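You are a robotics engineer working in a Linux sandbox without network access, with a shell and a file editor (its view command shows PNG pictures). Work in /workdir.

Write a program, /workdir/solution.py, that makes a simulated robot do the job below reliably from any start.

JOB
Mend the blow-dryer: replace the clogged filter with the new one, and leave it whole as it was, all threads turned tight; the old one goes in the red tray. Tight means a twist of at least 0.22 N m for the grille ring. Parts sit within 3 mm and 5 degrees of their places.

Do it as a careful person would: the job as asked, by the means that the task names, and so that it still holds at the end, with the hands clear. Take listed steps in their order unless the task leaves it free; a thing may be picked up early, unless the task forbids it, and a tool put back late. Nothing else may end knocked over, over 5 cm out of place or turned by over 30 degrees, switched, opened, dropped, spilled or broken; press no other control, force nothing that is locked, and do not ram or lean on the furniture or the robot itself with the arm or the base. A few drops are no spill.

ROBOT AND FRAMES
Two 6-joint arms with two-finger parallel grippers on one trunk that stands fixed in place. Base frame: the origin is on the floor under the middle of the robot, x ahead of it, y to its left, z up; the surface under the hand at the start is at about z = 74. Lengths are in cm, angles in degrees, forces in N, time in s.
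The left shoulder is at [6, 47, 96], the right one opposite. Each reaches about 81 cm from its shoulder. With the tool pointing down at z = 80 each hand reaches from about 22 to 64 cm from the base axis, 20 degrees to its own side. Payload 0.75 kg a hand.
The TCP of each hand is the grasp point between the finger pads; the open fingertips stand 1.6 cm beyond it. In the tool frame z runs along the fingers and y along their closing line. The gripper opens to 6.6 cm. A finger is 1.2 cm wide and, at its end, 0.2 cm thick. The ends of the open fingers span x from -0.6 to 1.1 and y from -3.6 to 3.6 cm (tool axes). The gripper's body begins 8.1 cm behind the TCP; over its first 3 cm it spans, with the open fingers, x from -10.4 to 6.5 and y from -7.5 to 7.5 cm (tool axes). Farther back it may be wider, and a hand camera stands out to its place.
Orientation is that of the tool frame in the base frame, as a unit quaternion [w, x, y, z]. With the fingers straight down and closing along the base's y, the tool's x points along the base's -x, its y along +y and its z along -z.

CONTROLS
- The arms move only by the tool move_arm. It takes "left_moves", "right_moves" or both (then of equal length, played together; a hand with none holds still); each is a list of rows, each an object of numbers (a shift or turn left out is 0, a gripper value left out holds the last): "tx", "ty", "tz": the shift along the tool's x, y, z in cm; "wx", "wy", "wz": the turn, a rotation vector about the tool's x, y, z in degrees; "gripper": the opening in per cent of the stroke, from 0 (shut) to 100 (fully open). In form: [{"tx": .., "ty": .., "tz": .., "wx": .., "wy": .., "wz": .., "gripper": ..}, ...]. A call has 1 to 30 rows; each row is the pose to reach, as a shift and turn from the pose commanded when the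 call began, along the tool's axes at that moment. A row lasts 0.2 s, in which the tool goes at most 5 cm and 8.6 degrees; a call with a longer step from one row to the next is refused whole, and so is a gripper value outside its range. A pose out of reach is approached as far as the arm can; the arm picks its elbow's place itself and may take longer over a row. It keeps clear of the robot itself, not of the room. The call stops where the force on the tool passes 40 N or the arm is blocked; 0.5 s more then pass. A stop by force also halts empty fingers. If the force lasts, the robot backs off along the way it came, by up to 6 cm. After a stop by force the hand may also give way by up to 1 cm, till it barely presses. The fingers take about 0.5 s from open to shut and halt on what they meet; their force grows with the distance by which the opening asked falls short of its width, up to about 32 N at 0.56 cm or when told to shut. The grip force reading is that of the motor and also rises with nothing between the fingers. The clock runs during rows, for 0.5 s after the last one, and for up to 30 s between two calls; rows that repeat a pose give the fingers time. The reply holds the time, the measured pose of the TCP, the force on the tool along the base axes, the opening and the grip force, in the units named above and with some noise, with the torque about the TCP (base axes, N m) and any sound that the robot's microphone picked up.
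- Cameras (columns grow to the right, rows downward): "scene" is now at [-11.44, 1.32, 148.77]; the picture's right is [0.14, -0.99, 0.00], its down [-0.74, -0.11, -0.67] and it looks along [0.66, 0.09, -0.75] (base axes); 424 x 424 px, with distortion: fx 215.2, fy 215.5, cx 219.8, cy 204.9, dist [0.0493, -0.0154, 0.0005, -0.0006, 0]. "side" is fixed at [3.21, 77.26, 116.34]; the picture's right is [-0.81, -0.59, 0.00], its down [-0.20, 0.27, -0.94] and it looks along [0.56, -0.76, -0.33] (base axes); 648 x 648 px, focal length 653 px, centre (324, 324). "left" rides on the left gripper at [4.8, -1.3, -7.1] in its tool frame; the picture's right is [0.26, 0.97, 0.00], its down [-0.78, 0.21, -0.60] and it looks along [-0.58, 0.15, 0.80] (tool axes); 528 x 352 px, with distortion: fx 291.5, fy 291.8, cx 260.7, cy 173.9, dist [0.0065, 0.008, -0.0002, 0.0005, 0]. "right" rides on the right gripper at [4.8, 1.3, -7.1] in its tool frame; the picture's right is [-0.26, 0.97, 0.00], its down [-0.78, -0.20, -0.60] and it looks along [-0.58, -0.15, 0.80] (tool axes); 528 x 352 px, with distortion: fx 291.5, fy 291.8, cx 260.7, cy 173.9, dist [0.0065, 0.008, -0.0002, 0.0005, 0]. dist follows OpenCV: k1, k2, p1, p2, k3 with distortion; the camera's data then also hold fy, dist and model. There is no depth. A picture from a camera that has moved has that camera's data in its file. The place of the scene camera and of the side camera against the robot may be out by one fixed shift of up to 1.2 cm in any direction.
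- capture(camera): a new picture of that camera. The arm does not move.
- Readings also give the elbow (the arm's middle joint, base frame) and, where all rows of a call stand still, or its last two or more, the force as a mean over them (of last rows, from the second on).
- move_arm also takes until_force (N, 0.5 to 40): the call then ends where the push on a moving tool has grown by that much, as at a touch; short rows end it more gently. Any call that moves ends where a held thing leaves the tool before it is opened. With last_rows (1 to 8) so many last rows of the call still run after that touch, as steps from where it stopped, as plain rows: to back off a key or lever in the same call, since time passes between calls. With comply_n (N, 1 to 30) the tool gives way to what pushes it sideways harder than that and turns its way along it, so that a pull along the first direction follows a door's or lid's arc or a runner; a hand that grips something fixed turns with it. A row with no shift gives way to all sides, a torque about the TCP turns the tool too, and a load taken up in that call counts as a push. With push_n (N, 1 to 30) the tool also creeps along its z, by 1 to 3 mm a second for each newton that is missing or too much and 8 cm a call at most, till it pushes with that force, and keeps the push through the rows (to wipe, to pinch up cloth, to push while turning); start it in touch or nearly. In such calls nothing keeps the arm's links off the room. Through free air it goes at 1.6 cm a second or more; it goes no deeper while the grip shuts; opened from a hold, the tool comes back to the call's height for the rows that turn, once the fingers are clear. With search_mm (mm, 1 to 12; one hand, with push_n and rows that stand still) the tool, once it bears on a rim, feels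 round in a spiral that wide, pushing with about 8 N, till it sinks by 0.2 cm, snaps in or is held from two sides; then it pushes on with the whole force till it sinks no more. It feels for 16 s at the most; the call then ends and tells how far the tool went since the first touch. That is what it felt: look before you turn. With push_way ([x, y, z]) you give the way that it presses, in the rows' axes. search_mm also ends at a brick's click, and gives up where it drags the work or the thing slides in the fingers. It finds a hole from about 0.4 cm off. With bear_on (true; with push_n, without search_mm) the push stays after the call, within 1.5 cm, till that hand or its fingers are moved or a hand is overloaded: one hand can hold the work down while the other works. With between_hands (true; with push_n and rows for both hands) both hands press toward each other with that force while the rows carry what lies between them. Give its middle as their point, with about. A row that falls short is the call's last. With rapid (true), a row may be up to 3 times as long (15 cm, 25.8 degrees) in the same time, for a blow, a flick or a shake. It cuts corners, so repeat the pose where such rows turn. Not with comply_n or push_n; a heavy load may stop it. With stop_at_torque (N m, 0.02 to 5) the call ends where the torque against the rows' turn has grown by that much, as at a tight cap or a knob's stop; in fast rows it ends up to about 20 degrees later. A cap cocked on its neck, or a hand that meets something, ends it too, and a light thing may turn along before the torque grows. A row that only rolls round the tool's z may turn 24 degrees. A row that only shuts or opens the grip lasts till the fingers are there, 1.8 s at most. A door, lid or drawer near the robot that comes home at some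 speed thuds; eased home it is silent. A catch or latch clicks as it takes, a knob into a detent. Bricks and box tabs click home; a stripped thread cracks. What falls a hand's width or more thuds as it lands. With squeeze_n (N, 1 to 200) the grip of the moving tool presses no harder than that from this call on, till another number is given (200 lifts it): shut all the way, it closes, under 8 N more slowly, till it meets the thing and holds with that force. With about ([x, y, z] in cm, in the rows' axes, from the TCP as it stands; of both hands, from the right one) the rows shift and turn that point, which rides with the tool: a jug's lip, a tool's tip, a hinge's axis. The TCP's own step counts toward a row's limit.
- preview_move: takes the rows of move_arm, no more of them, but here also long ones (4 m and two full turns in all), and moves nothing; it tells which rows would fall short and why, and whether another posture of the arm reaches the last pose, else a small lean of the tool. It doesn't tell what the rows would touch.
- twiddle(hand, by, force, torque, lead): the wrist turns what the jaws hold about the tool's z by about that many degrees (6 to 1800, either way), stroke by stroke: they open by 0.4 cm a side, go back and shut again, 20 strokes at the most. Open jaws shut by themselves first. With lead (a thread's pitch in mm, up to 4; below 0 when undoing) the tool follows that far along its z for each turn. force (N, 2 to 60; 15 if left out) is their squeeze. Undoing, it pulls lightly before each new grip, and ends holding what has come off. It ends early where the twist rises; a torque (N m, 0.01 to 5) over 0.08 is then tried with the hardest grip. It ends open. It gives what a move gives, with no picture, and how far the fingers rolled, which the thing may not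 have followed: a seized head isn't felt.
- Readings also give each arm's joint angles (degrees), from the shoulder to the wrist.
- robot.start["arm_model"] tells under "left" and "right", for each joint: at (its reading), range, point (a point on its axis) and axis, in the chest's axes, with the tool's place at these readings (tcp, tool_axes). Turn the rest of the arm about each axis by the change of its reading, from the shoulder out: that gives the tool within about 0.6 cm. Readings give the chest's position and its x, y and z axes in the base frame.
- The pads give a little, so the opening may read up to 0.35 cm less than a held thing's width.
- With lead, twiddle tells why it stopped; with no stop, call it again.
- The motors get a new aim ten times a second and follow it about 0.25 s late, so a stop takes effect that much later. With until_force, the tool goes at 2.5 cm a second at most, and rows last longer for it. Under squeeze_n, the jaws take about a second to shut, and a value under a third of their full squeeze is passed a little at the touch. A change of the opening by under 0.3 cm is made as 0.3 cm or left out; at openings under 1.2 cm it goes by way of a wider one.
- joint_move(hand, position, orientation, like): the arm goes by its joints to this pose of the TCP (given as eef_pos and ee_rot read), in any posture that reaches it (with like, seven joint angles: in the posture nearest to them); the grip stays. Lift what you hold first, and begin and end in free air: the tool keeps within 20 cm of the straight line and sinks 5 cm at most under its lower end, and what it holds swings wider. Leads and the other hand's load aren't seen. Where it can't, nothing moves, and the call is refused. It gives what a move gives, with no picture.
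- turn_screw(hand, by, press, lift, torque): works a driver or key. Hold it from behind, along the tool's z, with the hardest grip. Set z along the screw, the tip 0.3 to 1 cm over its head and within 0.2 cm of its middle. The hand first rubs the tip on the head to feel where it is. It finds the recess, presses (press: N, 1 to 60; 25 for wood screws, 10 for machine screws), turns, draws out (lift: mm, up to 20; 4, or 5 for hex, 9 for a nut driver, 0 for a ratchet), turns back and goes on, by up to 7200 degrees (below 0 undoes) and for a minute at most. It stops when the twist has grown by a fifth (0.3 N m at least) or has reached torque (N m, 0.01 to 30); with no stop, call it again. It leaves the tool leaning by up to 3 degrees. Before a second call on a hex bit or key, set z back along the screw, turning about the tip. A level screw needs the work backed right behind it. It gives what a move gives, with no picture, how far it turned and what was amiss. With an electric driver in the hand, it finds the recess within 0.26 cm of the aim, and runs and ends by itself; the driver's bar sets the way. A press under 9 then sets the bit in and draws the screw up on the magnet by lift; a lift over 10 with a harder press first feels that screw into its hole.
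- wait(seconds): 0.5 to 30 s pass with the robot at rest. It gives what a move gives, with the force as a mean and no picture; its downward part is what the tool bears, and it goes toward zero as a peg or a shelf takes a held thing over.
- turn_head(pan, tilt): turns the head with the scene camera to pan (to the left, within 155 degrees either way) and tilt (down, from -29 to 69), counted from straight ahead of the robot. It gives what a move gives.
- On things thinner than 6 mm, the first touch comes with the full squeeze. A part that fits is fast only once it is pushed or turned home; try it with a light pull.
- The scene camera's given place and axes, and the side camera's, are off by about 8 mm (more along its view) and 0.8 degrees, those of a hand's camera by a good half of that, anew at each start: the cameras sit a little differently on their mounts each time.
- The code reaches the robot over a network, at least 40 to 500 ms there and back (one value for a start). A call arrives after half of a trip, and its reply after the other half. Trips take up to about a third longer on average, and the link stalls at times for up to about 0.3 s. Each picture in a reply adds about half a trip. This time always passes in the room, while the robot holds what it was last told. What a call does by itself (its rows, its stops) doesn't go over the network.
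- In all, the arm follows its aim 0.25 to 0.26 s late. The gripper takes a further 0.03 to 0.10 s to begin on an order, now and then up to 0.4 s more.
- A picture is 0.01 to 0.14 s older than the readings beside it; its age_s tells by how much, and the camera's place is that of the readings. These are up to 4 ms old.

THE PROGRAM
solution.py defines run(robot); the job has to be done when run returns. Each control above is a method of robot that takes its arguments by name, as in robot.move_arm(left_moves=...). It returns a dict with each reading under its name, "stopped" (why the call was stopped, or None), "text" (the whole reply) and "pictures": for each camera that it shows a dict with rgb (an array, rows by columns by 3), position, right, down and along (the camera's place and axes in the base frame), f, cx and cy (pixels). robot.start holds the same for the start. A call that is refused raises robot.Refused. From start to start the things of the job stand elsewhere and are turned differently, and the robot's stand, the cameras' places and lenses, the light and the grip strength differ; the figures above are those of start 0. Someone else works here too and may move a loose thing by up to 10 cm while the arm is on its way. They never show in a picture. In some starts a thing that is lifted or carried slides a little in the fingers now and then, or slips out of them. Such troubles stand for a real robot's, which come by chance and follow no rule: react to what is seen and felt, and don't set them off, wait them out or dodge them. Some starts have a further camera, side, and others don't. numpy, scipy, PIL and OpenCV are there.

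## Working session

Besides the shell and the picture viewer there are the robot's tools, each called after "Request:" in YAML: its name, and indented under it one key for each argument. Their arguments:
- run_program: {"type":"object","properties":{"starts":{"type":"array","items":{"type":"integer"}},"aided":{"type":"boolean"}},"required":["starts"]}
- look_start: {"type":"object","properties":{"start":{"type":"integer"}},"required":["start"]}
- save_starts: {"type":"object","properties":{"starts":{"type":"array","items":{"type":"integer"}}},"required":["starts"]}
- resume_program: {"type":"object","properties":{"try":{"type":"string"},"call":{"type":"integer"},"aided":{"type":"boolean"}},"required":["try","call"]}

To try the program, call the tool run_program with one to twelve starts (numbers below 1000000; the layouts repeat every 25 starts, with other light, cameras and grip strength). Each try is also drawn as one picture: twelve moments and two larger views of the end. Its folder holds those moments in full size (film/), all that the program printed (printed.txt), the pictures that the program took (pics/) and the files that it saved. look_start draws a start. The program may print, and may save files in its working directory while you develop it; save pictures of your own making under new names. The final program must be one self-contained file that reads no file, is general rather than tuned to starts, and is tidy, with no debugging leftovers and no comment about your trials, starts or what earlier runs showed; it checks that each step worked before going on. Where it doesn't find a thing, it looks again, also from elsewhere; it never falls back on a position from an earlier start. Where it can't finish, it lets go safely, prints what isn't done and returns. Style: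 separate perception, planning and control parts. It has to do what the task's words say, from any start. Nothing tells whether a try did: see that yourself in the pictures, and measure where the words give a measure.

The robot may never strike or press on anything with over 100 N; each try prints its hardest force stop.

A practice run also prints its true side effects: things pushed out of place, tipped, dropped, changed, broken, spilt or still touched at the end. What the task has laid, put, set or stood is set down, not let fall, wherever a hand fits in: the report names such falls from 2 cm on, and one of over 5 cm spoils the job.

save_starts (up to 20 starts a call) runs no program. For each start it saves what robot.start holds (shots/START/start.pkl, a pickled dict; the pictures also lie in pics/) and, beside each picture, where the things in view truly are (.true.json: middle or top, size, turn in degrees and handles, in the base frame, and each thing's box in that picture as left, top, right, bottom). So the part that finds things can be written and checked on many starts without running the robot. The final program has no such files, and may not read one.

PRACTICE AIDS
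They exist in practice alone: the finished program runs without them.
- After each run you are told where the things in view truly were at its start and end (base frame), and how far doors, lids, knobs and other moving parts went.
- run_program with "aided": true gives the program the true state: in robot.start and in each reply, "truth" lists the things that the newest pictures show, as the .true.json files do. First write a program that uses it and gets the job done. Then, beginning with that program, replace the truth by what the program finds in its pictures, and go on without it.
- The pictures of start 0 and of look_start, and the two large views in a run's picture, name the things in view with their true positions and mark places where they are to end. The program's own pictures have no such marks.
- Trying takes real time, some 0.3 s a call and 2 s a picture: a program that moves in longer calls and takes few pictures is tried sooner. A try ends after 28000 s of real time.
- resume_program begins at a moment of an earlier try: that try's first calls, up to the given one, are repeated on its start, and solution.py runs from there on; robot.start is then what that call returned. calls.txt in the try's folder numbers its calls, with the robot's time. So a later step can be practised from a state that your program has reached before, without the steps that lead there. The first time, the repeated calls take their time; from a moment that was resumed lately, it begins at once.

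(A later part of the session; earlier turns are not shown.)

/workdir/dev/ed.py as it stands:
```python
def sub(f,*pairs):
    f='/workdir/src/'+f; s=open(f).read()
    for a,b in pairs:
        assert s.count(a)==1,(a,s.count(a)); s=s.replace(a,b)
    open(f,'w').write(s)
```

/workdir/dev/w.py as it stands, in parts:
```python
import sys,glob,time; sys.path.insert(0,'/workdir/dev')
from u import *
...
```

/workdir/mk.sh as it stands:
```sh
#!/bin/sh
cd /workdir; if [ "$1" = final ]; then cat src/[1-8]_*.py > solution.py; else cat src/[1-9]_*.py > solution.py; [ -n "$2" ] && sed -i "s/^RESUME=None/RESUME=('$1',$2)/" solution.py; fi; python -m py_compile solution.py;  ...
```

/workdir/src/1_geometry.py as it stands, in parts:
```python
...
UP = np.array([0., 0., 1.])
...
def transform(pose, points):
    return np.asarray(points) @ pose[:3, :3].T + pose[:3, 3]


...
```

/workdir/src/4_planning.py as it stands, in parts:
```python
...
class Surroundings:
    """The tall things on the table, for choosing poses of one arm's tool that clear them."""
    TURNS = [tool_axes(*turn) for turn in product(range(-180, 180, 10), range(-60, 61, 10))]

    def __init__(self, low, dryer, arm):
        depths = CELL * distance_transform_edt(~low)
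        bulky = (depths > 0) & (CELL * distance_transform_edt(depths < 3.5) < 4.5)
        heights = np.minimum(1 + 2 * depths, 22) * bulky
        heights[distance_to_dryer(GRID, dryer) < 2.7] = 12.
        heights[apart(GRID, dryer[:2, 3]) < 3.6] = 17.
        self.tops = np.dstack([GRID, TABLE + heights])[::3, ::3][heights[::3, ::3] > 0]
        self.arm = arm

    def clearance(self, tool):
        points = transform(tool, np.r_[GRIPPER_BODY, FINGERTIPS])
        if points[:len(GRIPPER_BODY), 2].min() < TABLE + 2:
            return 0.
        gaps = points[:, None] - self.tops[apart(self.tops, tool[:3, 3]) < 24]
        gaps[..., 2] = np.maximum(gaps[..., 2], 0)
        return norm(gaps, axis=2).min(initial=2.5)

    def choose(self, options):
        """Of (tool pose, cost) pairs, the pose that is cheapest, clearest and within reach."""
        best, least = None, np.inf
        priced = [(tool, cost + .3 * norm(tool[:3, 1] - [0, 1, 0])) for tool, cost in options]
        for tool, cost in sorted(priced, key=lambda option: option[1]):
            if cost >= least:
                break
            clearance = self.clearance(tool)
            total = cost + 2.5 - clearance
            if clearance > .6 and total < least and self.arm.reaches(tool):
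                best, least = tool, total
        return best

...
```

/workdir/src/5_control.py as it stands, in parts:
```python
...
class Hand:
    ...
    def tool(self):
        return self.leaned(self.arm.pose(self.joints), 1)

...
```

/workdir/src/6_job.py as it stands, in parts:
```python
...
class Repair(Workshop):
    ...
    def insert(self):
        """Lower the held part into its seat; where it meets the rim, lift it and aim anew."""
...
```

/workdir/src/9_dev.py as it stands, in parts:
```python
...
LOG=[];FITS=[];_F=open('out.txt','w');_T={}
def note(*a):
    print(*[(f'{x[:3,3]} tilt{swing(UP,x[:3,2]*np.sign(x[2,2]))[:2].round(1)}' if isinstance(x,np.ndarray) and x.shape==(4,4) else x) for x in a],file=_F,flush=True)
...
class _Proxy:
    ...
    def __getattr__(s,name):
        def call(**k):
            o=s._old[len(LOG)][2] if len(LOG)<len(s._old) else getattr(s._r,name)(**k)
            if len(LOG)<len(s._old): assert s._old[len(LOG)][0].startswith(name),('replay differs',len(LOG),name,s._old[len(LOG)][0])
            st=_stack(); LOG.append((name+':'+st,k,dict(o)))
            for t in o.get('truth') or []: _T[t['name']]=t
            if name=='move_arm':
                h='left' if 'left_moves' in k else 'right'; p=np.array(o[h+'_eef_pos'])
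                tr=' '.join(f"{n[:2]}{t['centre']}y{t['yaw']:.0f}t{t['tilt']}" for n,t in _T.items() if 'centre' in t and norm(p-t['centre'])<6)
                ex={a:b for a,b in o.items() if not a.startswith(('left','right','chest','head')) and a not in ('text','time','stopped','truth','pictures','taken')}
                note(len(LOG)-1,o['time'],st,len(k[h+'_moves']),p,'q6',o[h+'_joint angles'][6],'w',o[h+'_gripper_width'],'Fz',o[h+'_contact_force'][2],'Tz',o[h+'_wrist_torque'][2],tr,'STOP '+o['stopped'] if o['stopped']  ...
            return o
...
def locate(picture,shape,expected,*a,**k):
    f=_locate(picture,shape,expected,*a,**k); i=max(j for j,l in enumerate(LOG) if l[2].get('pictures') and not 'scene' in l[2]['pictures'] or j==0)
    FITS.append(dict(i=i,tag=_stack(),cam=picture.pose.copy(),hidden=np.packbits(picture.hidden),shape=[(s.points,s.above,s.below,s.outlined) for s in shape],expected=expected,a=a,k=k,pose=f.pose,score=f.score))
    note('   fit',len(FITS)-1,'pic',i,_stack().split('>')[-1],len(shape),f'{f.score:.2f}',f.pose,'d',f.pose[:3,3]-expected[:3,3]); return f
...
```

Request:
run_program:
  starts: [1]
  aided: true

```text
start 1: the program crashed; ended at 127 s after 68 calls; force stops 0; side effects: none; picture: runs/012_start1/film.png
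truly, at the start (base frame, cm): new filter middle [44.2, 22.4, 75.2], turned 22.0 degrees; black grille middle [48.1, 10.0, 89.1], turned -90.0 degrees; grille ring middle [48.1, 10.0, 88.4], turned -90.0 degrees; scrap top [50.1, -18.0, 74.4], turned -90.0 degrees; cream dryer housing middle [48.1, 4.4, 81.7], turned -90.0 degrees; wood-handled spoon middle [35.1, 6.0, 74.4], turned -82.0 degrees; red tray middle [50.1, -18.0, 75.3], turned -90.0 degrees
truly, at the end (base frame, cm): new filter middle [44.2, 22.4, 75.2], turned 22.0 degrees; black grille middle [48.3, 9.7, 89.4], turned -88.0 degrees; grille ring middle [32.4, 16.2, 74.7], turned 55.0 degrees; clogged filter middle [48.2, 9.6, 88.7], turned -90.0 degrees; scrap top [50.1, -18.0, 74.4], turned -90.0 degrees; red tray middle [50.1, -18.0, 75.3], turned -90.0 degrees; cream dryer housing middle [48.1, 4.3, 81.8], turned -90.0 degrees; wood-handled spoon middle [35.1, 6.0, 74.4], turned -82.0 degrees
Stopped: the hand cannot get at the grille. Not done: take off the grille, take out the clogged filter, put in the new filter, fit the grille and tighten the ring, put the clogged filter in the tray.
Traceback (most recent call last):
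  File "solution.py", line 1455, in run
    finally: _pk.dump(LOG,open('log.pkl','wb')); _pk.dump(FITS,open('fits.pkl','wb'))
                                                 ~~~~~~~~^^^^^^^^^^^^^^^^^^^^^^^^^^^^
AttributeError: Can't get local object 'locate_on_neck.<locals>.can_rest'
```

```bash
cd /workdir && cut -c1-230 runs/012_start1/out.txt | head -100
```

```text
calibrate left 1.0
calibrate right 1.0
STEP find the dryer
1 3.1 find_dryer>survey>stand_by>cruise>move>play 10 [ 31.91  37.69 102.32] q6 19.2 w 6.59 Fz 1.8 Tz 0.05   
2 5.9 find_dryer>survey>stand_by>cruise>move>play 11 [ 32.04 -37.52 102.46] q6 19.4 w 6.59 Fz 1.5 Tz 0.03   
rough 0.9303225 [49.75  8.5  88.5 ] tilt[0. 0.]
4 10.7 find_dryer>go>move>play 16 [44.66  8.52 98.17] q6 45.2 w 6.59 Fz -3.5 Tz 0.01   
   fit 0 pic 5 track_dryer 10 0.59 [47.59 10.74 88.78] tilt[-1.3  1.1] d [-2.16  2.24  0.28]
6 13.3 find_dryer>go>move>play 7 [44.6  10.72 94.91] q6 42.3 w 6.59 Fz 1.3 Tz 0.0   
   fit 1 pic 7 track_dryer 10 0.72 [48.03 10.93 88.62] tilt[1.6 0.6] d [ 0.28 -0.   -0.25]
STEP unscrew the ring
8 15.9 take_off>bring>find>go>move>play 7 [48.17 10.66 95.44] q6 40.7 w 6.59 Fz 0.2 Tz 0.03   
   fit 2 pic 9 best_fit 1 0.76 [48.07 10.46 88.09] tilt[0.4 0.5] d [-0.01 -0.33 -0.16]
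   fit 3 pic 9 track_dryer 4 0.86 [48.11 10.46 88.56] tilt[0.7 0.2] d [ 0.02 -0.33 -0.09]
seated? [-0.04 -0.   -0.07] tilt[-0.2  0.3]
10 22.6 take_off>bring>pick_up>unscrew_ring>grip_ring>move>play 27 [48.19 10.52 92.25] q6 -165.0 w 6.59 Fz 2.6 Tz -0.02 bl[48.1, 10.0, 89.1]y-90t0 gr[48.1, 10.0, 88.4]y-90t0 cl[48.1, 10.0, 88.4]y-90t0  
   fit 4 pic 11 track_dryer 5 0.74 [48.25 10.48 88.67] tilt[0.3 1. ] d [0.14 0.02 0.11]
12 23.9 take_off>bring>pick_up>unscrew_ring>grip_ring>settle>move>play 1 [48.22 10.25 91.51] q6 -165.5 w 6.59 Fz 0.7 Tz 0.03 bl[48.1, 10.0, 89.1]y-90t0 gr[48.1, 10.0, 88.4]y-90t0 cl[48.1, 10.0, 88.4]y-90t0  
13 24.8 take_off>bring>pick_up>unscrew_ring>grip_ring>settle>trim>play 1 [48.3  10.36 91.37] q6 -165.6 w 6.59 Fz -1.6 Tz 0.04 bl[48.1, 10.0, 89.1]y-90t0 gr[48.1, 10.0, 88.4]y-90t0 cl[48.1, 10.0, 88.4]y-90t0  
14 25.8 take_off>bring>pick_up>unscrew_ring>grip_ring>settle>move>play 2 [48.25 10.4  89.91] q6 -165.6 w 6.59 Fz 1.6 Tz 0.0 bl[48.1, 10.0, 89.1]y-90t0 gr[48.1, 10.0, 88.4]y-90t0 cl[48.1, 10.0, 88.4]y-90t0  
15 27.4 take_off>bring>pick_up>unscrew_ring>grip_ring>take>play 1 [48.26 10.38 89.91] q6 -165.6 w 5.87 Fz 3.8 Tz 0.0 bl[48.1, 10.0, 89.2]y-90t0 gr[48.1, 10.0, 88.5]y-90t0 cl[48.1, 10.0, 88.5]y-90t0  
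16 34.1 take_off>bring>pick_up>unscrew_ring>turn_ring>roll>play 30 [48.38 10.4  90.15] q6 70.0 w 5.87 Fz 9.9 Tz -0.06 bl[48.2, 10.0, 89.3]y-90t1 gr[48.2, 10.0, 88.8]y146t1 cl[48.2, 10.0, 88.6]y-90t1  
17 37.1 take_off>bring>pick_up>unscrew_ring>turn_ring>roll>play 12 [48.4  10.37 90.21] q6 164.3 w 5.87 Fz 8.7 Tz -0.08 bl[48.3, 9.9, 89.4]y-90t1 gr[48.3, 10.0, 88.8]y-119t1 cl[48.3, 10.0, 88.7]y-90t1  
18 38.7 take_off>bring>pick_up>unscrew_ring>let_go_at_neck>release>play 3 [48.39 10.39 90.52] q6 164.5 w 6.59 Fz -1.4 Tz 0.0 bl[48.3, 10.0, 89.4]y-90t1 gr[48.3, 10.0, 88.8]y-119t1 cl[48.3, 10.0, 88.7]y-90t1  
19 40.3 take_off>bring>pick_up>unscrew_ring>let_go_at_neck>back_off>move>play 4 [48.4  10.4  93.04] q6 164.5 w 6.59 Fz -1.5 Tz 0.02 bl[48.3, 10.0, 89.4]y-90t1 gr[48.3, 10.0, 88.8]y-119t1 cl[48.3, 10.0, 88.7]y-90t1  
20 47.0 take_off>bring>pick_up>unscrew_ring>grip_ring>move>play 30 [48.46 10.37 92.52] q6 -71.4 w 6.59 Fz 1.2 Tz 0.01 bl[48.3, 10.0, 89.4]y-90t1 gr[48.3, 10.0, 88.8]y-119t1 cl[48.3, 10.0, 88.7]y-90t1  
21 50.2 take_off>bring>pick_up>unscrew_ring>grip_ring>move>play 12 [48.32 10.52 92.48] q6 -165.2 w 6.59 Fz 0.3 Tz -0.01 bl[48.3, 10.0, 89.4]y-90t1 gr[48.3, 10.0, 88.8]y-119t1 cl[48.3, 10.0, 88.7]y-90t1  
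   fit 5 pic 22 track_dryer 5 0.66 [48.46 10.42 89.01] tilt[0.7 2.3] d [ 0.22 -0.06  0.34]
23 51.5 take_off>bring>pick_up>unscrew_ring>grip_ring>settle>move>play 1 [48.33 10.14 91.9 ] q6 -165.4 w 6.59 Fz -1.6 Tz 0.0 bl[48.3, 10.0, 89.4]y-90t1 gr[48.3, 10.0, 88.8]y-119t1 cl[48.3, 10.0, 88.7]y-90t1  
24 52.4 take_off>bring>pick_up>unscrew_ring>grip_ring>settle>trim>play 1 [48.49 10.32 91.77] q6 -165.4 w 6.59 Fz -2.2 Tz 0.01 bl[48.3, 10.0, 89.4]y-90t1 gr[48.3, 10.0, 88.8]y-119t1 cl[48.3, 10.0, 88.7]y-90t1  
25 53.4 take_off>bring>pick_up>unscrew_ring>grip_ring>settle>move>play 2 [48.36 10.39 89.96] q6 -165.6 w 6.59 Fz 1.4 Tz 0.02 bl[48.3, 10.0, 89.4]y-90t1 gr[48.3, 10.0, 88.8]y-119t1 cl[48.3, 10.0, 88.7]y-90t1  
26 54.3 take_off>bring>pick_up>unscrew_ring>grip_ring>settle>trim>play 1 [48.36 10.48 90.12] q6 -165.7 w 6.59 Fz -0.3 Tz 0.05 bl[48.3, 10.0, 89.4]y-90t1 gr[48.3, 10.0, 88.8]y-119t1 cl[48.3, 10.0, 88.7]y-90t1  
27 55.9 take_off>bring>pick_up>unscrew_ring>grip_ring>take>play 1 [48.37 10.47 90.3 ] q6 -165.8 w 5.94 Fz 0.2 Tz 0.0 bl[48.3, 10.0, 89.4]y-90t1 gr[48.3, 10.0, 88.9]y-119t1 cl[48.3, 10.0, 88.7]y-90t1  
28 62.5 take_off>bring>pick_up>unscrew_ring>turn_ring>roll>play 30 [48.28 10.18 90.55] q6 69.7 w 5.95 Fz -7.9 Tz -0.06 bl[48.0, 9.7, 89.4]y-89t2 gr[48.0, 9.7, 89.0]y116t2 cl[48.0, 9.7, 88.7]y-89t2  
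29 65.6 take_off>bring>pick_up>unscrew_ring>turn_ring>roll>play 12 [48.39 10.3  90.79] q6 164.1 w 5.95 Fz -4.2 Tz -0.07 bl[48.3, 9.8, 89.6]y-90t2 gr[48.3, 9.8, 89.2]y-149t2 cl[48.3, 9.8, 88.9]y-90t2  
30 67.1 take_off>bring>pick_up>unscrew_ring>let_go_at_neck>release>play 3 [48.36 10.29 90.82] q6 164.3 w 6.59 Fz -1.6 Tz 0.01 bl[48.3, 9.7, 89.4]y-90t2 gr[48.3, 9.7, 89.1]y-149t2 cl[48.3, 9.7, 88.7]y-90t2  
31 68.5 take_off>bring>pick_up>unscrew_ring>let_go_at_neck>back_off>move>play 4 [48.45 10.28 93.4 ] q6 164.4 w 6.59 Fz -2.2 Tz -0.01 bl[48.3, 9.7, 89.4]y-90t2 gr[48.3, 9.7, 89.1]y-149t2 cl[48.3, 9.7, 88.7]y-90t2  
32 75.2 take_off>bring>pick_up>unscrew_ring>grip_ring>move>play 30 [48.53 10.23 93.4 ] q6 -71.8 w 6.59 Fz 0.1 Tz 0.01 bl[48.3, 9.7, 89.4]y-90t2 gr[48.3, 9.7, 89.1]y-149t2 cl[48.3, 9.7, 88.7]y-90t2  
33 78.3 take_off>bring>pick_up>unscrew_ring>grip_ring>move>play 12 [48.57 10.31 92.89] q6 -165.5 w 6.59 Fz 1.9 Tz 0.03 bl[48.3, 9.7, 89.4]y-90t2 gr[48.3, 9.7, 89.1]y-149t2 cl[48.3, 9.7, 88.7]y-90t2  
   fit 6 pic 34 track_dryer 5 0.70 [48.46 10.2  89.06] tilt[1.9 2.3] d [-0.01 -0.21  0.05]
35 79.6 take_off>bring>pick_up>unscrew_ring>grip_ring>settle>move>play 1 [48.75 10.09 92.15] q6 -165.4 w 6.59 Fz 1.7 Tz -0.06 bl[48.3, 9.7, 89.4]y-90t2 gr[48.3, 9.7, 89.1]y-149t2 cl[48.3, 9.7, 88.7]y-90t2  
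36 80.5 take_off>bring>pick_up>unscrew_ring>grip_ring>settle>trim>play 1 [48.67 10.06 91.76] q6 -165.4 w 6.59 Fz 1.9 Tz 0.03 bl[48.3, 9.7, 89.4]y-90t2 gr[48.3, 9.7, 89.1]y-149t2 cl[48.3, 9.7, 88.7]y-90t2  
37 81.3 take_off>bring>pick_up>unscrew_ring>grip_ring>settle>move>play 1 [48.49 10.22 90.06] q6 -165.4 w 6.59 Fz 0.5 Tz -0.02 bl[48.3, 9.7, 89.4]y-90t2 gr[48.3, 9.7, 89.1]y-149t2 cl[48.3, 9.7, 88.7]y-90t2  
38 82.2 take_off>bring>pick_up>unscrew_ring>grip_ring>settle>trim>play 1 [48.48 10.24 90.34] q6 -165.4 w 6.59 Fz -2.4 Tz 0.0 bl[48.3, 9.7, 89.4]y-90t2 gr[48.3, 9.7, 89.1]y-149t2 cl[48.3, 9.7, 88.7]y-90t2  
39 83.8 take_off>bring>pick_up>unscrew_ring>grip_ring>take>play 1 [48.43 10.19 90.39] q6 -165.3 w 5.9 Fz 0.4 Tz -0.01 bl[48.4, 9.7, 89.4]y-90t2 gr[48.3, 9.8, 89.1]y-149t2 cl[48.3, 9.7, 88.7]y-90t2  
40 90.4 take_off>bring>pick_up>unscrew_ring>turn_ring>roll>play 30 [48.4  10.15 90.98] q6 70.3 w 5.89 Fz 0.4 Tz -0.02 bl[48.2, 9.8, 89.4]y-88t2 gr[48.1, 9.7, 89.7]y86t3 cl[48.2, 9.6, 88.7]y-90t2  
41 93.5 take_off>bring>pick_up>unscrew_ring>turn_ring>roll>play 12 [48.48 10.19 91.43] q6 164.6 w 5.89 Fz -2.8 Tz -0.04 bl[48.3, 9.7, 89.4]y-88t2 gr[48.4, 9.7, 90.1]y180t1 cl[48.2, 9.6, 88.7]y-90t2  
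42 94.5 take_off>bring>pick_up>unscrew_ring>settle>move>play 2 [48.54 10.18 92.77] q6 164.7 w 5.89 Fz -2.9 Tz -0.02 bl[48.3, 9.7, 89.4]y-88t2 gr[48.4, 9.7, 91.4]y-180t1 cl[48.2, 9.6, 88.7]y-90t2  
   fit 7 pic 43 locate_part 1 0.93 [48.6  10.13 91.02] tilt[0.6 1.7] d [ 0.04 -0.07 -0.  ]
   fit 8 pic 43 track_dryer 5 0.85 [48.36 10.13 88.92] tilt[2.3 1.7] d [-0.09 -0.07 -0.13]
44 96.5 take_off>bring>pick_up>unscrew_ring>move>play 4 [48.72  9.98 94.37] q6 164.7 w 5.89 Fz -2.4 Tz -0.01 bl[48.3, 9.7, 89.4]y-88t2 gr[48.6, 9.4, 93.1]y-180t1 cl[48.2, 9.6, 88.7]y-90t2  
46 101.7 take_off>bring>set_aside>hover>go>move>play 21 [32.56 16.86 82.27] q6 48.1 w 5.89 Fz 2.0 Tz -0.01 gr[32.4, 16.5, 81.0]y55t1  
   fit 9 pic 47 locate_part 1 0.96 [32.42 16.83 80.51] tilt[-0.1 -0.2] d [0.   0.01 0.01]
48 104.0 take_off>bring>set_aside>set_down>move>play 6 [32.49 16.86 76.93] q6 48.1 w 5.89 Fz 1.8 Tz -0.01 gr[32.3, 16.5, 75.7]y55t0  
49 104.9 take_off>bring>set_aside>set_down>feel_down>trim>play 1 [32.47 16.82 76.53] q6 48.1 w 5.89 Fz 1.5 Tz 0.05 gr[32.2, 16.5, 75.3]y55t0  
50 105.8 take_off>bring>set_aside>set_down>feel_down>trim>play 1 [32.49 16.66 76.05] q6 47.8 w 5.89 Fz 1.8 Tz 0.01 gr[32.3, 16.3, 74.8]y55t1  
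51 106.6 take_off>bring>set_aside>set_down>feel_down>trim>play 1 [32.59 16.58 75.97] q6 47.9 w 5.89 Fz 9.0 Tz 0.06 gr[32.4, 16.3, 74.7]y55t1  
52 108.1 take_off>bring>set_aside>set_down>release>play 3 [32.62 16.58 75.96] q6 47.7 w 6.59 Fz -1.7 Tz -0.01 gr[32.4, 16.2, 74.7]y55t0  
53 110.0 take_off>bring>set_aside>set_down>back_off>move>play 6 [32.59 16.68 82.49] q6 47.7 w 6.59 Fz -2.2 Tz -0.01   
   fit 10 pic 54 locate_part 1 0.84 [32.41 16.64 74.21] tilt[ 0.6 -0. ] d [-0.09 -0.11  0.21]
STEP take off the grille
55 113.7 take_off>bring>find>go>move>play 13 [48.25 10.13 95.93] q6 40.7 w 6.59 Fz 0.6 Tz 0.0   
   fit 11 pic 56 best_fit 3 0.85 [48.25 10.25 88.28] tilt[1.8 1.7] d [-0.09  0.1  -0.04]
   fit 12 pic 56 track_dryer 4 0.86 [48.19 10.17 88.85] tilt[2.2 1.1] d [-0.17  0.04 -0.07]
SETBACK the hand cannot get at the grille
   fit 13 pic 57 best_fit 3 0.85 [48.25 10.26 88.28] tilt[1.8 1.6] d [0.07 0.07 0.02]
   fit 14 pic 57 track_dryer 4 0.89 [48.19 10.17 88.83] tilt[2.4 1.1] d [-0.    0.   -0.02]
SETBACK the hand cannot get at the grille
   fit 15 pic 58 best_fit 3 0.86 [48.24 10.26 88.28] tilt[1.9 1.7] d [0.06 0.06 0.04]
   fit 16 pic 58 track_dryer 4 0.86 [48.18 10.18 88.85] tilt[2.1 1. ] d [-0.01  0.01  0.02]
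SETBACK the hand cannot get at the grille
   fit 17 pic 59 best_fit 3 0.85 [48.24 10.26 88.27] tilt[1.6 2.1] d [0.07 0.06 0.01]
   fit 18 pic 59 track_dryer 4 0.86 [48.19 10.19 88.85] tilt[2. 1.] d [ 0.01  0.01 -0.  ]
SETBACK the hand cannot get at the grille
   fit 19 pic 60 best_fit 3 0.84 [48.26 10.25 88.27] tilt[1.8 2. ] d [0.09 0.04 0.01]
   fit 20 pic 60 track_dryer 4 0.87 [48.21 10.17 88.85] tilt[2. 1.] d [ 0.02 -0.02 -0.  ]
SETBACK the hand cannot get at the grille
   fit 21 pic 61 best_fit 3 0.85 [48.26 10.24 88.26] tilt[1.8 2.3] d [0.07 0.05 0.01]
   fit 22 pic 61 track_dryer 4 0.87 [48.21 10.16 88.84] tilt[2.1 1. ] d [ 0.01 -0.01 -0.01]
SETBACK the hand cannot get at the grille
   fit 23 pic 62 best_fit 3 0.86 [48.26 10.25 88.26] tilt[1.8 2.2] d [0.06 0.06 0.03]
   fit 24 pic 62 track_dryer 4 0.87 [48.21 10.17 88.84] tilt[2.1 1. ] d [-0.    0.01  0.  ]
SETBACK the hand cannot get at the grille
   fit 25 pic 63 best_fit 3 0.87 [48.26 10.24 88.27] tilt[1.7 2.1] d [0.06 0.05 0.03]
   fit 26 pic 63 track_dryer 4 0.86 [48.2  10.18 88.86] tilt[1.9 1. ] d [-0.01  0.    0.02]
SETBACK the hand cannot get at the grille
   fit 27 pic 64 best_fit 3 0.84 [48.26 10.26 88.27] tilt[1.8 1.8] d [0.07 0.07 0.01]
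   fit 28 pic 64 track_dryer 4 0.86 [48.2  10.19 88.85] tilt[2. 1.] d [-0.    0.01 -0.01]
SETBACK the hand cannot get at the grille
   fit 29 pic 65 best_fit 3 0.85 [48.26 10.26 88.27] tilt[1.8 1.8] d [0.07 0.05 0.01]
   fit 30 pic 65 track_dryer 4 0.81 [48.17 10.25 88.85] tilt[0.6 0.4] d [-0.03  0.07 -0.  ]
SETBACK the hand cannot get at the grille
   fit 31 pic 66 best_fit 3 0.85 [48.26 10.25 88.27] tilt[1.7 1.7] d [ 0.09 -0.01  0.02]
   fit 32 pic 66 track_dryer 4 0.79 [48.18 10.24 88.85] tilt[0.8 0.5] d [ 0.   -0.01 -0.  ]
SETBACK the hand cannot get at the grille
   fit 33 pic 67 best_fit 3 0.85 [48.26 10.26 88.26] tilt[1.8 2. ] d [0.09 0.01 0.02]
   fit 34 pic 67 track_dryer 4 0.79 [48.17 10.26 88.85] tilt[0.5 0.4] d [-0.    0.02  0.  ]
SETBACK the hand cannot get at the grille
68 127.3 clear_hands>stand_by>cruise>move>play 13 [ 31.53  37.76 102.11] q6 18.6 w 6.59 Fz 0.5 Tz 0.01   
```

```bash
cd /workdir && cat > /tmp/e.py <<'EOF'
import sys; sys.path.insert(0,'/workdir/dev')
from ed import sub
sub('4_planning.py',
('''        self.arm = arm

    def clearance(self, tool):
''','''        self.dryer, self.arm = dryer, arm

    def clearance(self, tool):
        if norm(tool[:3, 3] - transform(self.dryer, 3 * UP)) < 4:
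            return self.AMPLE
'''),
("min(initial=2.5)","min(initial=self.AMPLE)"),("cost + 2.5 - clearance","cost + self.AMPLE - clearance"),
("    TURNS = [","    AMPLE = 2.5\n    TURNS = ["))
sub('9_dev.py',("expected=expected,a=a,k=k,","expected=expected,a=a[:1],"),
("note(len(LOG)-1,o['time'],st,","note(len(LOG)-1,round(o['time']),'>'.join([x for x in st.split('>') if x not in ('play','bring','move')][-2:]),"))
EOF
python /tmp/e.py; cat > lg.sh <<'EOF'
#!/bin/sh
# lg.sh RUN_DIR : summary; lg.sh RUN_DIR from to : calls
f=/workdir/runs/$1/out.txt
if [ -z "$2" ]; then awk '/^[0-9]+ /{n=$1; if($0~/STOP/)print substr($0,1,220); next} /^   fit/{next} {print n": "substr($0,1,200)}' $f
else awk -v a=$2 -v b=$3 '/^[0-9]+ /{n=$1} n>=a&&n<=b{print substr($0,1,200)}' $f | sed 's/  */ /g'; fi
EOF
chmod +x lg.sh; tail -15 runs/012_start1/calls.txt | cut -c1-100; ./mk.sh 012_start1 55
```

```text
54 110.1 s capture
55 113.7 s move_arm
56 113.8 s capture
57 114.7 s capture
58 115.5 s capture
59 116.4 s capture
60 117.3 s capture
61 118.2 s capture
62 119.0 s capture
63 119.9 s capture
64 120.8 s capture
65 121.6 s capture
66 122.5 s capture
67 123.3 s capture
68 127.3 s move_arm
1458 solution.py
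```

```bash
cd /workdir && ./mk.sh
```

```text
1458 solution.py
```

Request:
run_program:
  starts: [1]
  aided: true

```text
start 1: the program ran to its end; ended at 416 s after 271 calls; force stops 0; side effects: none; picture: runs/013_start1/film.png
truly, at the start (base frame, cm): new filter middle [44.2, 22.4, 75.2], turned 22.0 degrees; black grille middle [48.1, 10.0, 89.1], turned -90.0 degrees; grille ring middle [48.1, 10.0, 88.4], turned -90.0 degrees; scrap top [50.1, -18.0, 74.4], turned -90.0 degrees; cream dryer housing middle [48.1, 4.4, 81.7], turned -90.0 degrees; wood-handled spoon middle [35.1, 6.0, 74.4], turned -82.0 degrees; red tray middle [50.1, -18.0, 75.3], turned -90.0 degrees
truly, at the end (base frame, cm): new filter middle [48.8, 9.6, 88.7], turned 9.0 degrees; black grille middle [48.8, 9.6, 89.4], turned -80.0 degrees; grille ring middle [48.8, 9.7, 88.7], turned 25.0 degrees; clogged filter middle [52.3, -18.3, 75.6], turned -84.0 degrees; scrap top [50.3, -17.9, 74.4], turned -90.0 degrees; red tray middle [50.3, -17.9, 75.3], turned -90.0 degrees; cream dryer housing middle [48.2, 4.3, 81.8], turned -92.0 degrees; wood-handled spoon middle [35.1, 6.0, 74.4], turned -82.0 degrees
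The dryer is mended, and the clogged filter lies in the tray.
```

```bash
cd /workdir && ./lg.sh 013_start1
```

```text
: calibrate left 1.0
: calibrate right 1.0
: STEP find the dryer
2: rough 0.9264515 [49.75  8.5  88.5 ] tilt[0. 0.]
6: STEP unscrew the ring
8: seated? [-0.05 -0.02 -0.08] tilt[-0.1  0.7]
45 101 hover>go 21 [32.63 16.84 82.25] q6 48.1 w 4.9 Fz 1.8 Tz 0.02  STOP stopped in row 21 (left hand): the held thing left the tool; the commanded pose is now the measured one {'stopped in row 21 (left hand)': 'the hel
45: SETBACK the ring slipped out of the fingers
46: STEP take off the grille
70: STEP take out the clogged filter
95: STEP put in the new filter
97: seated? [ -3.11  12.3  -13.74] tilt[-3.7 -2. ]
102: SETBACK the new filter was not where it had been seen
103: seated? [ -2.88  12.38 -14.01] tilt[-0.9 -3.3]
114: rel high [ 0.17 -0.21  1.98] tilt[-1.1 -1.8]
117: rel low [-0.1  -0.05  0.36] tilt[-0.1  0.4]
124: rel down [ 0.02 -0.06 -1.35] tilt[0.9 0.6]
128: seated? [-0.02  0.01  1.34] tilt[  4.8 -15. ]
133: SETBACK the new filter was not where it had been seen
134: seated? [0. 0. 0.] tilt[-0.  0.]
134: STEP fit the grille and tighten the ring
136: seated? [-10.3   17.39 -14.48] tilt[-0.4  1.5]
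149: rel high [0.08 0.2  3.64] tilt[-2.1 -1.3]
151: rel low [-0.1  -0.11  0.43] tilt[-0.3 -0.4]
154: rel down [ 0.02 -0.19  0.03] tilt[-0.2  0.1]
156: rel low [-0.09  0.02  0.5 ] tilt[0.9 0.4]
162: rel down [ 0.01  0.05 -0.5 ] tilt[0.8 2.1]
166: seated? [-0.01  0.03  0.04] tilt[-1.3  1.7]
168: seated? [-15.12   7.26 -14.46] tilt[-2.5 -0. ]
168: seated? [-15.12   7.26 -14.46] tilt[-2.5 -0. ]
178: rel high [-0.14 -0.09  2.1 ] tilt[ 1.1 -0.5]
181: rel low [-0.02 -0.04  1.36] tilt[ 0.4 -0.1]
184: rel down [-0.05 -0.02 -0.23] tilt[-0.1 -0.1]
187: seated? [-0.03 -0.02  0.22] tilt[-0.2  0.1]
201: turns 1.1274896093858566 twist 0.08
212: turns 0.2546078232748842 twist 0.08
223 346 turn_ring>roll 30 [48.95 10.08 89.96] q6 53.1 w 5.95 Fz -7.3 Tz -0.24 ne[48.8, 9.6, 88.7]y10t4 bl[48.8, 9.7, 89.4]y-80t4 gr[48.8, 9.7, 88.7]y31t4 STOP stopped in row 21 (left hand): the torque grew by the amount 
228: turns -0.07346738564402414 twist 0.57
230: seated? [ 0.05  0.03 -0.14] tilt[-1.5  2. ]
230: STEP put the clogged filter in the tray
238: SETBACK the clogged filter was not where it had been seen
```

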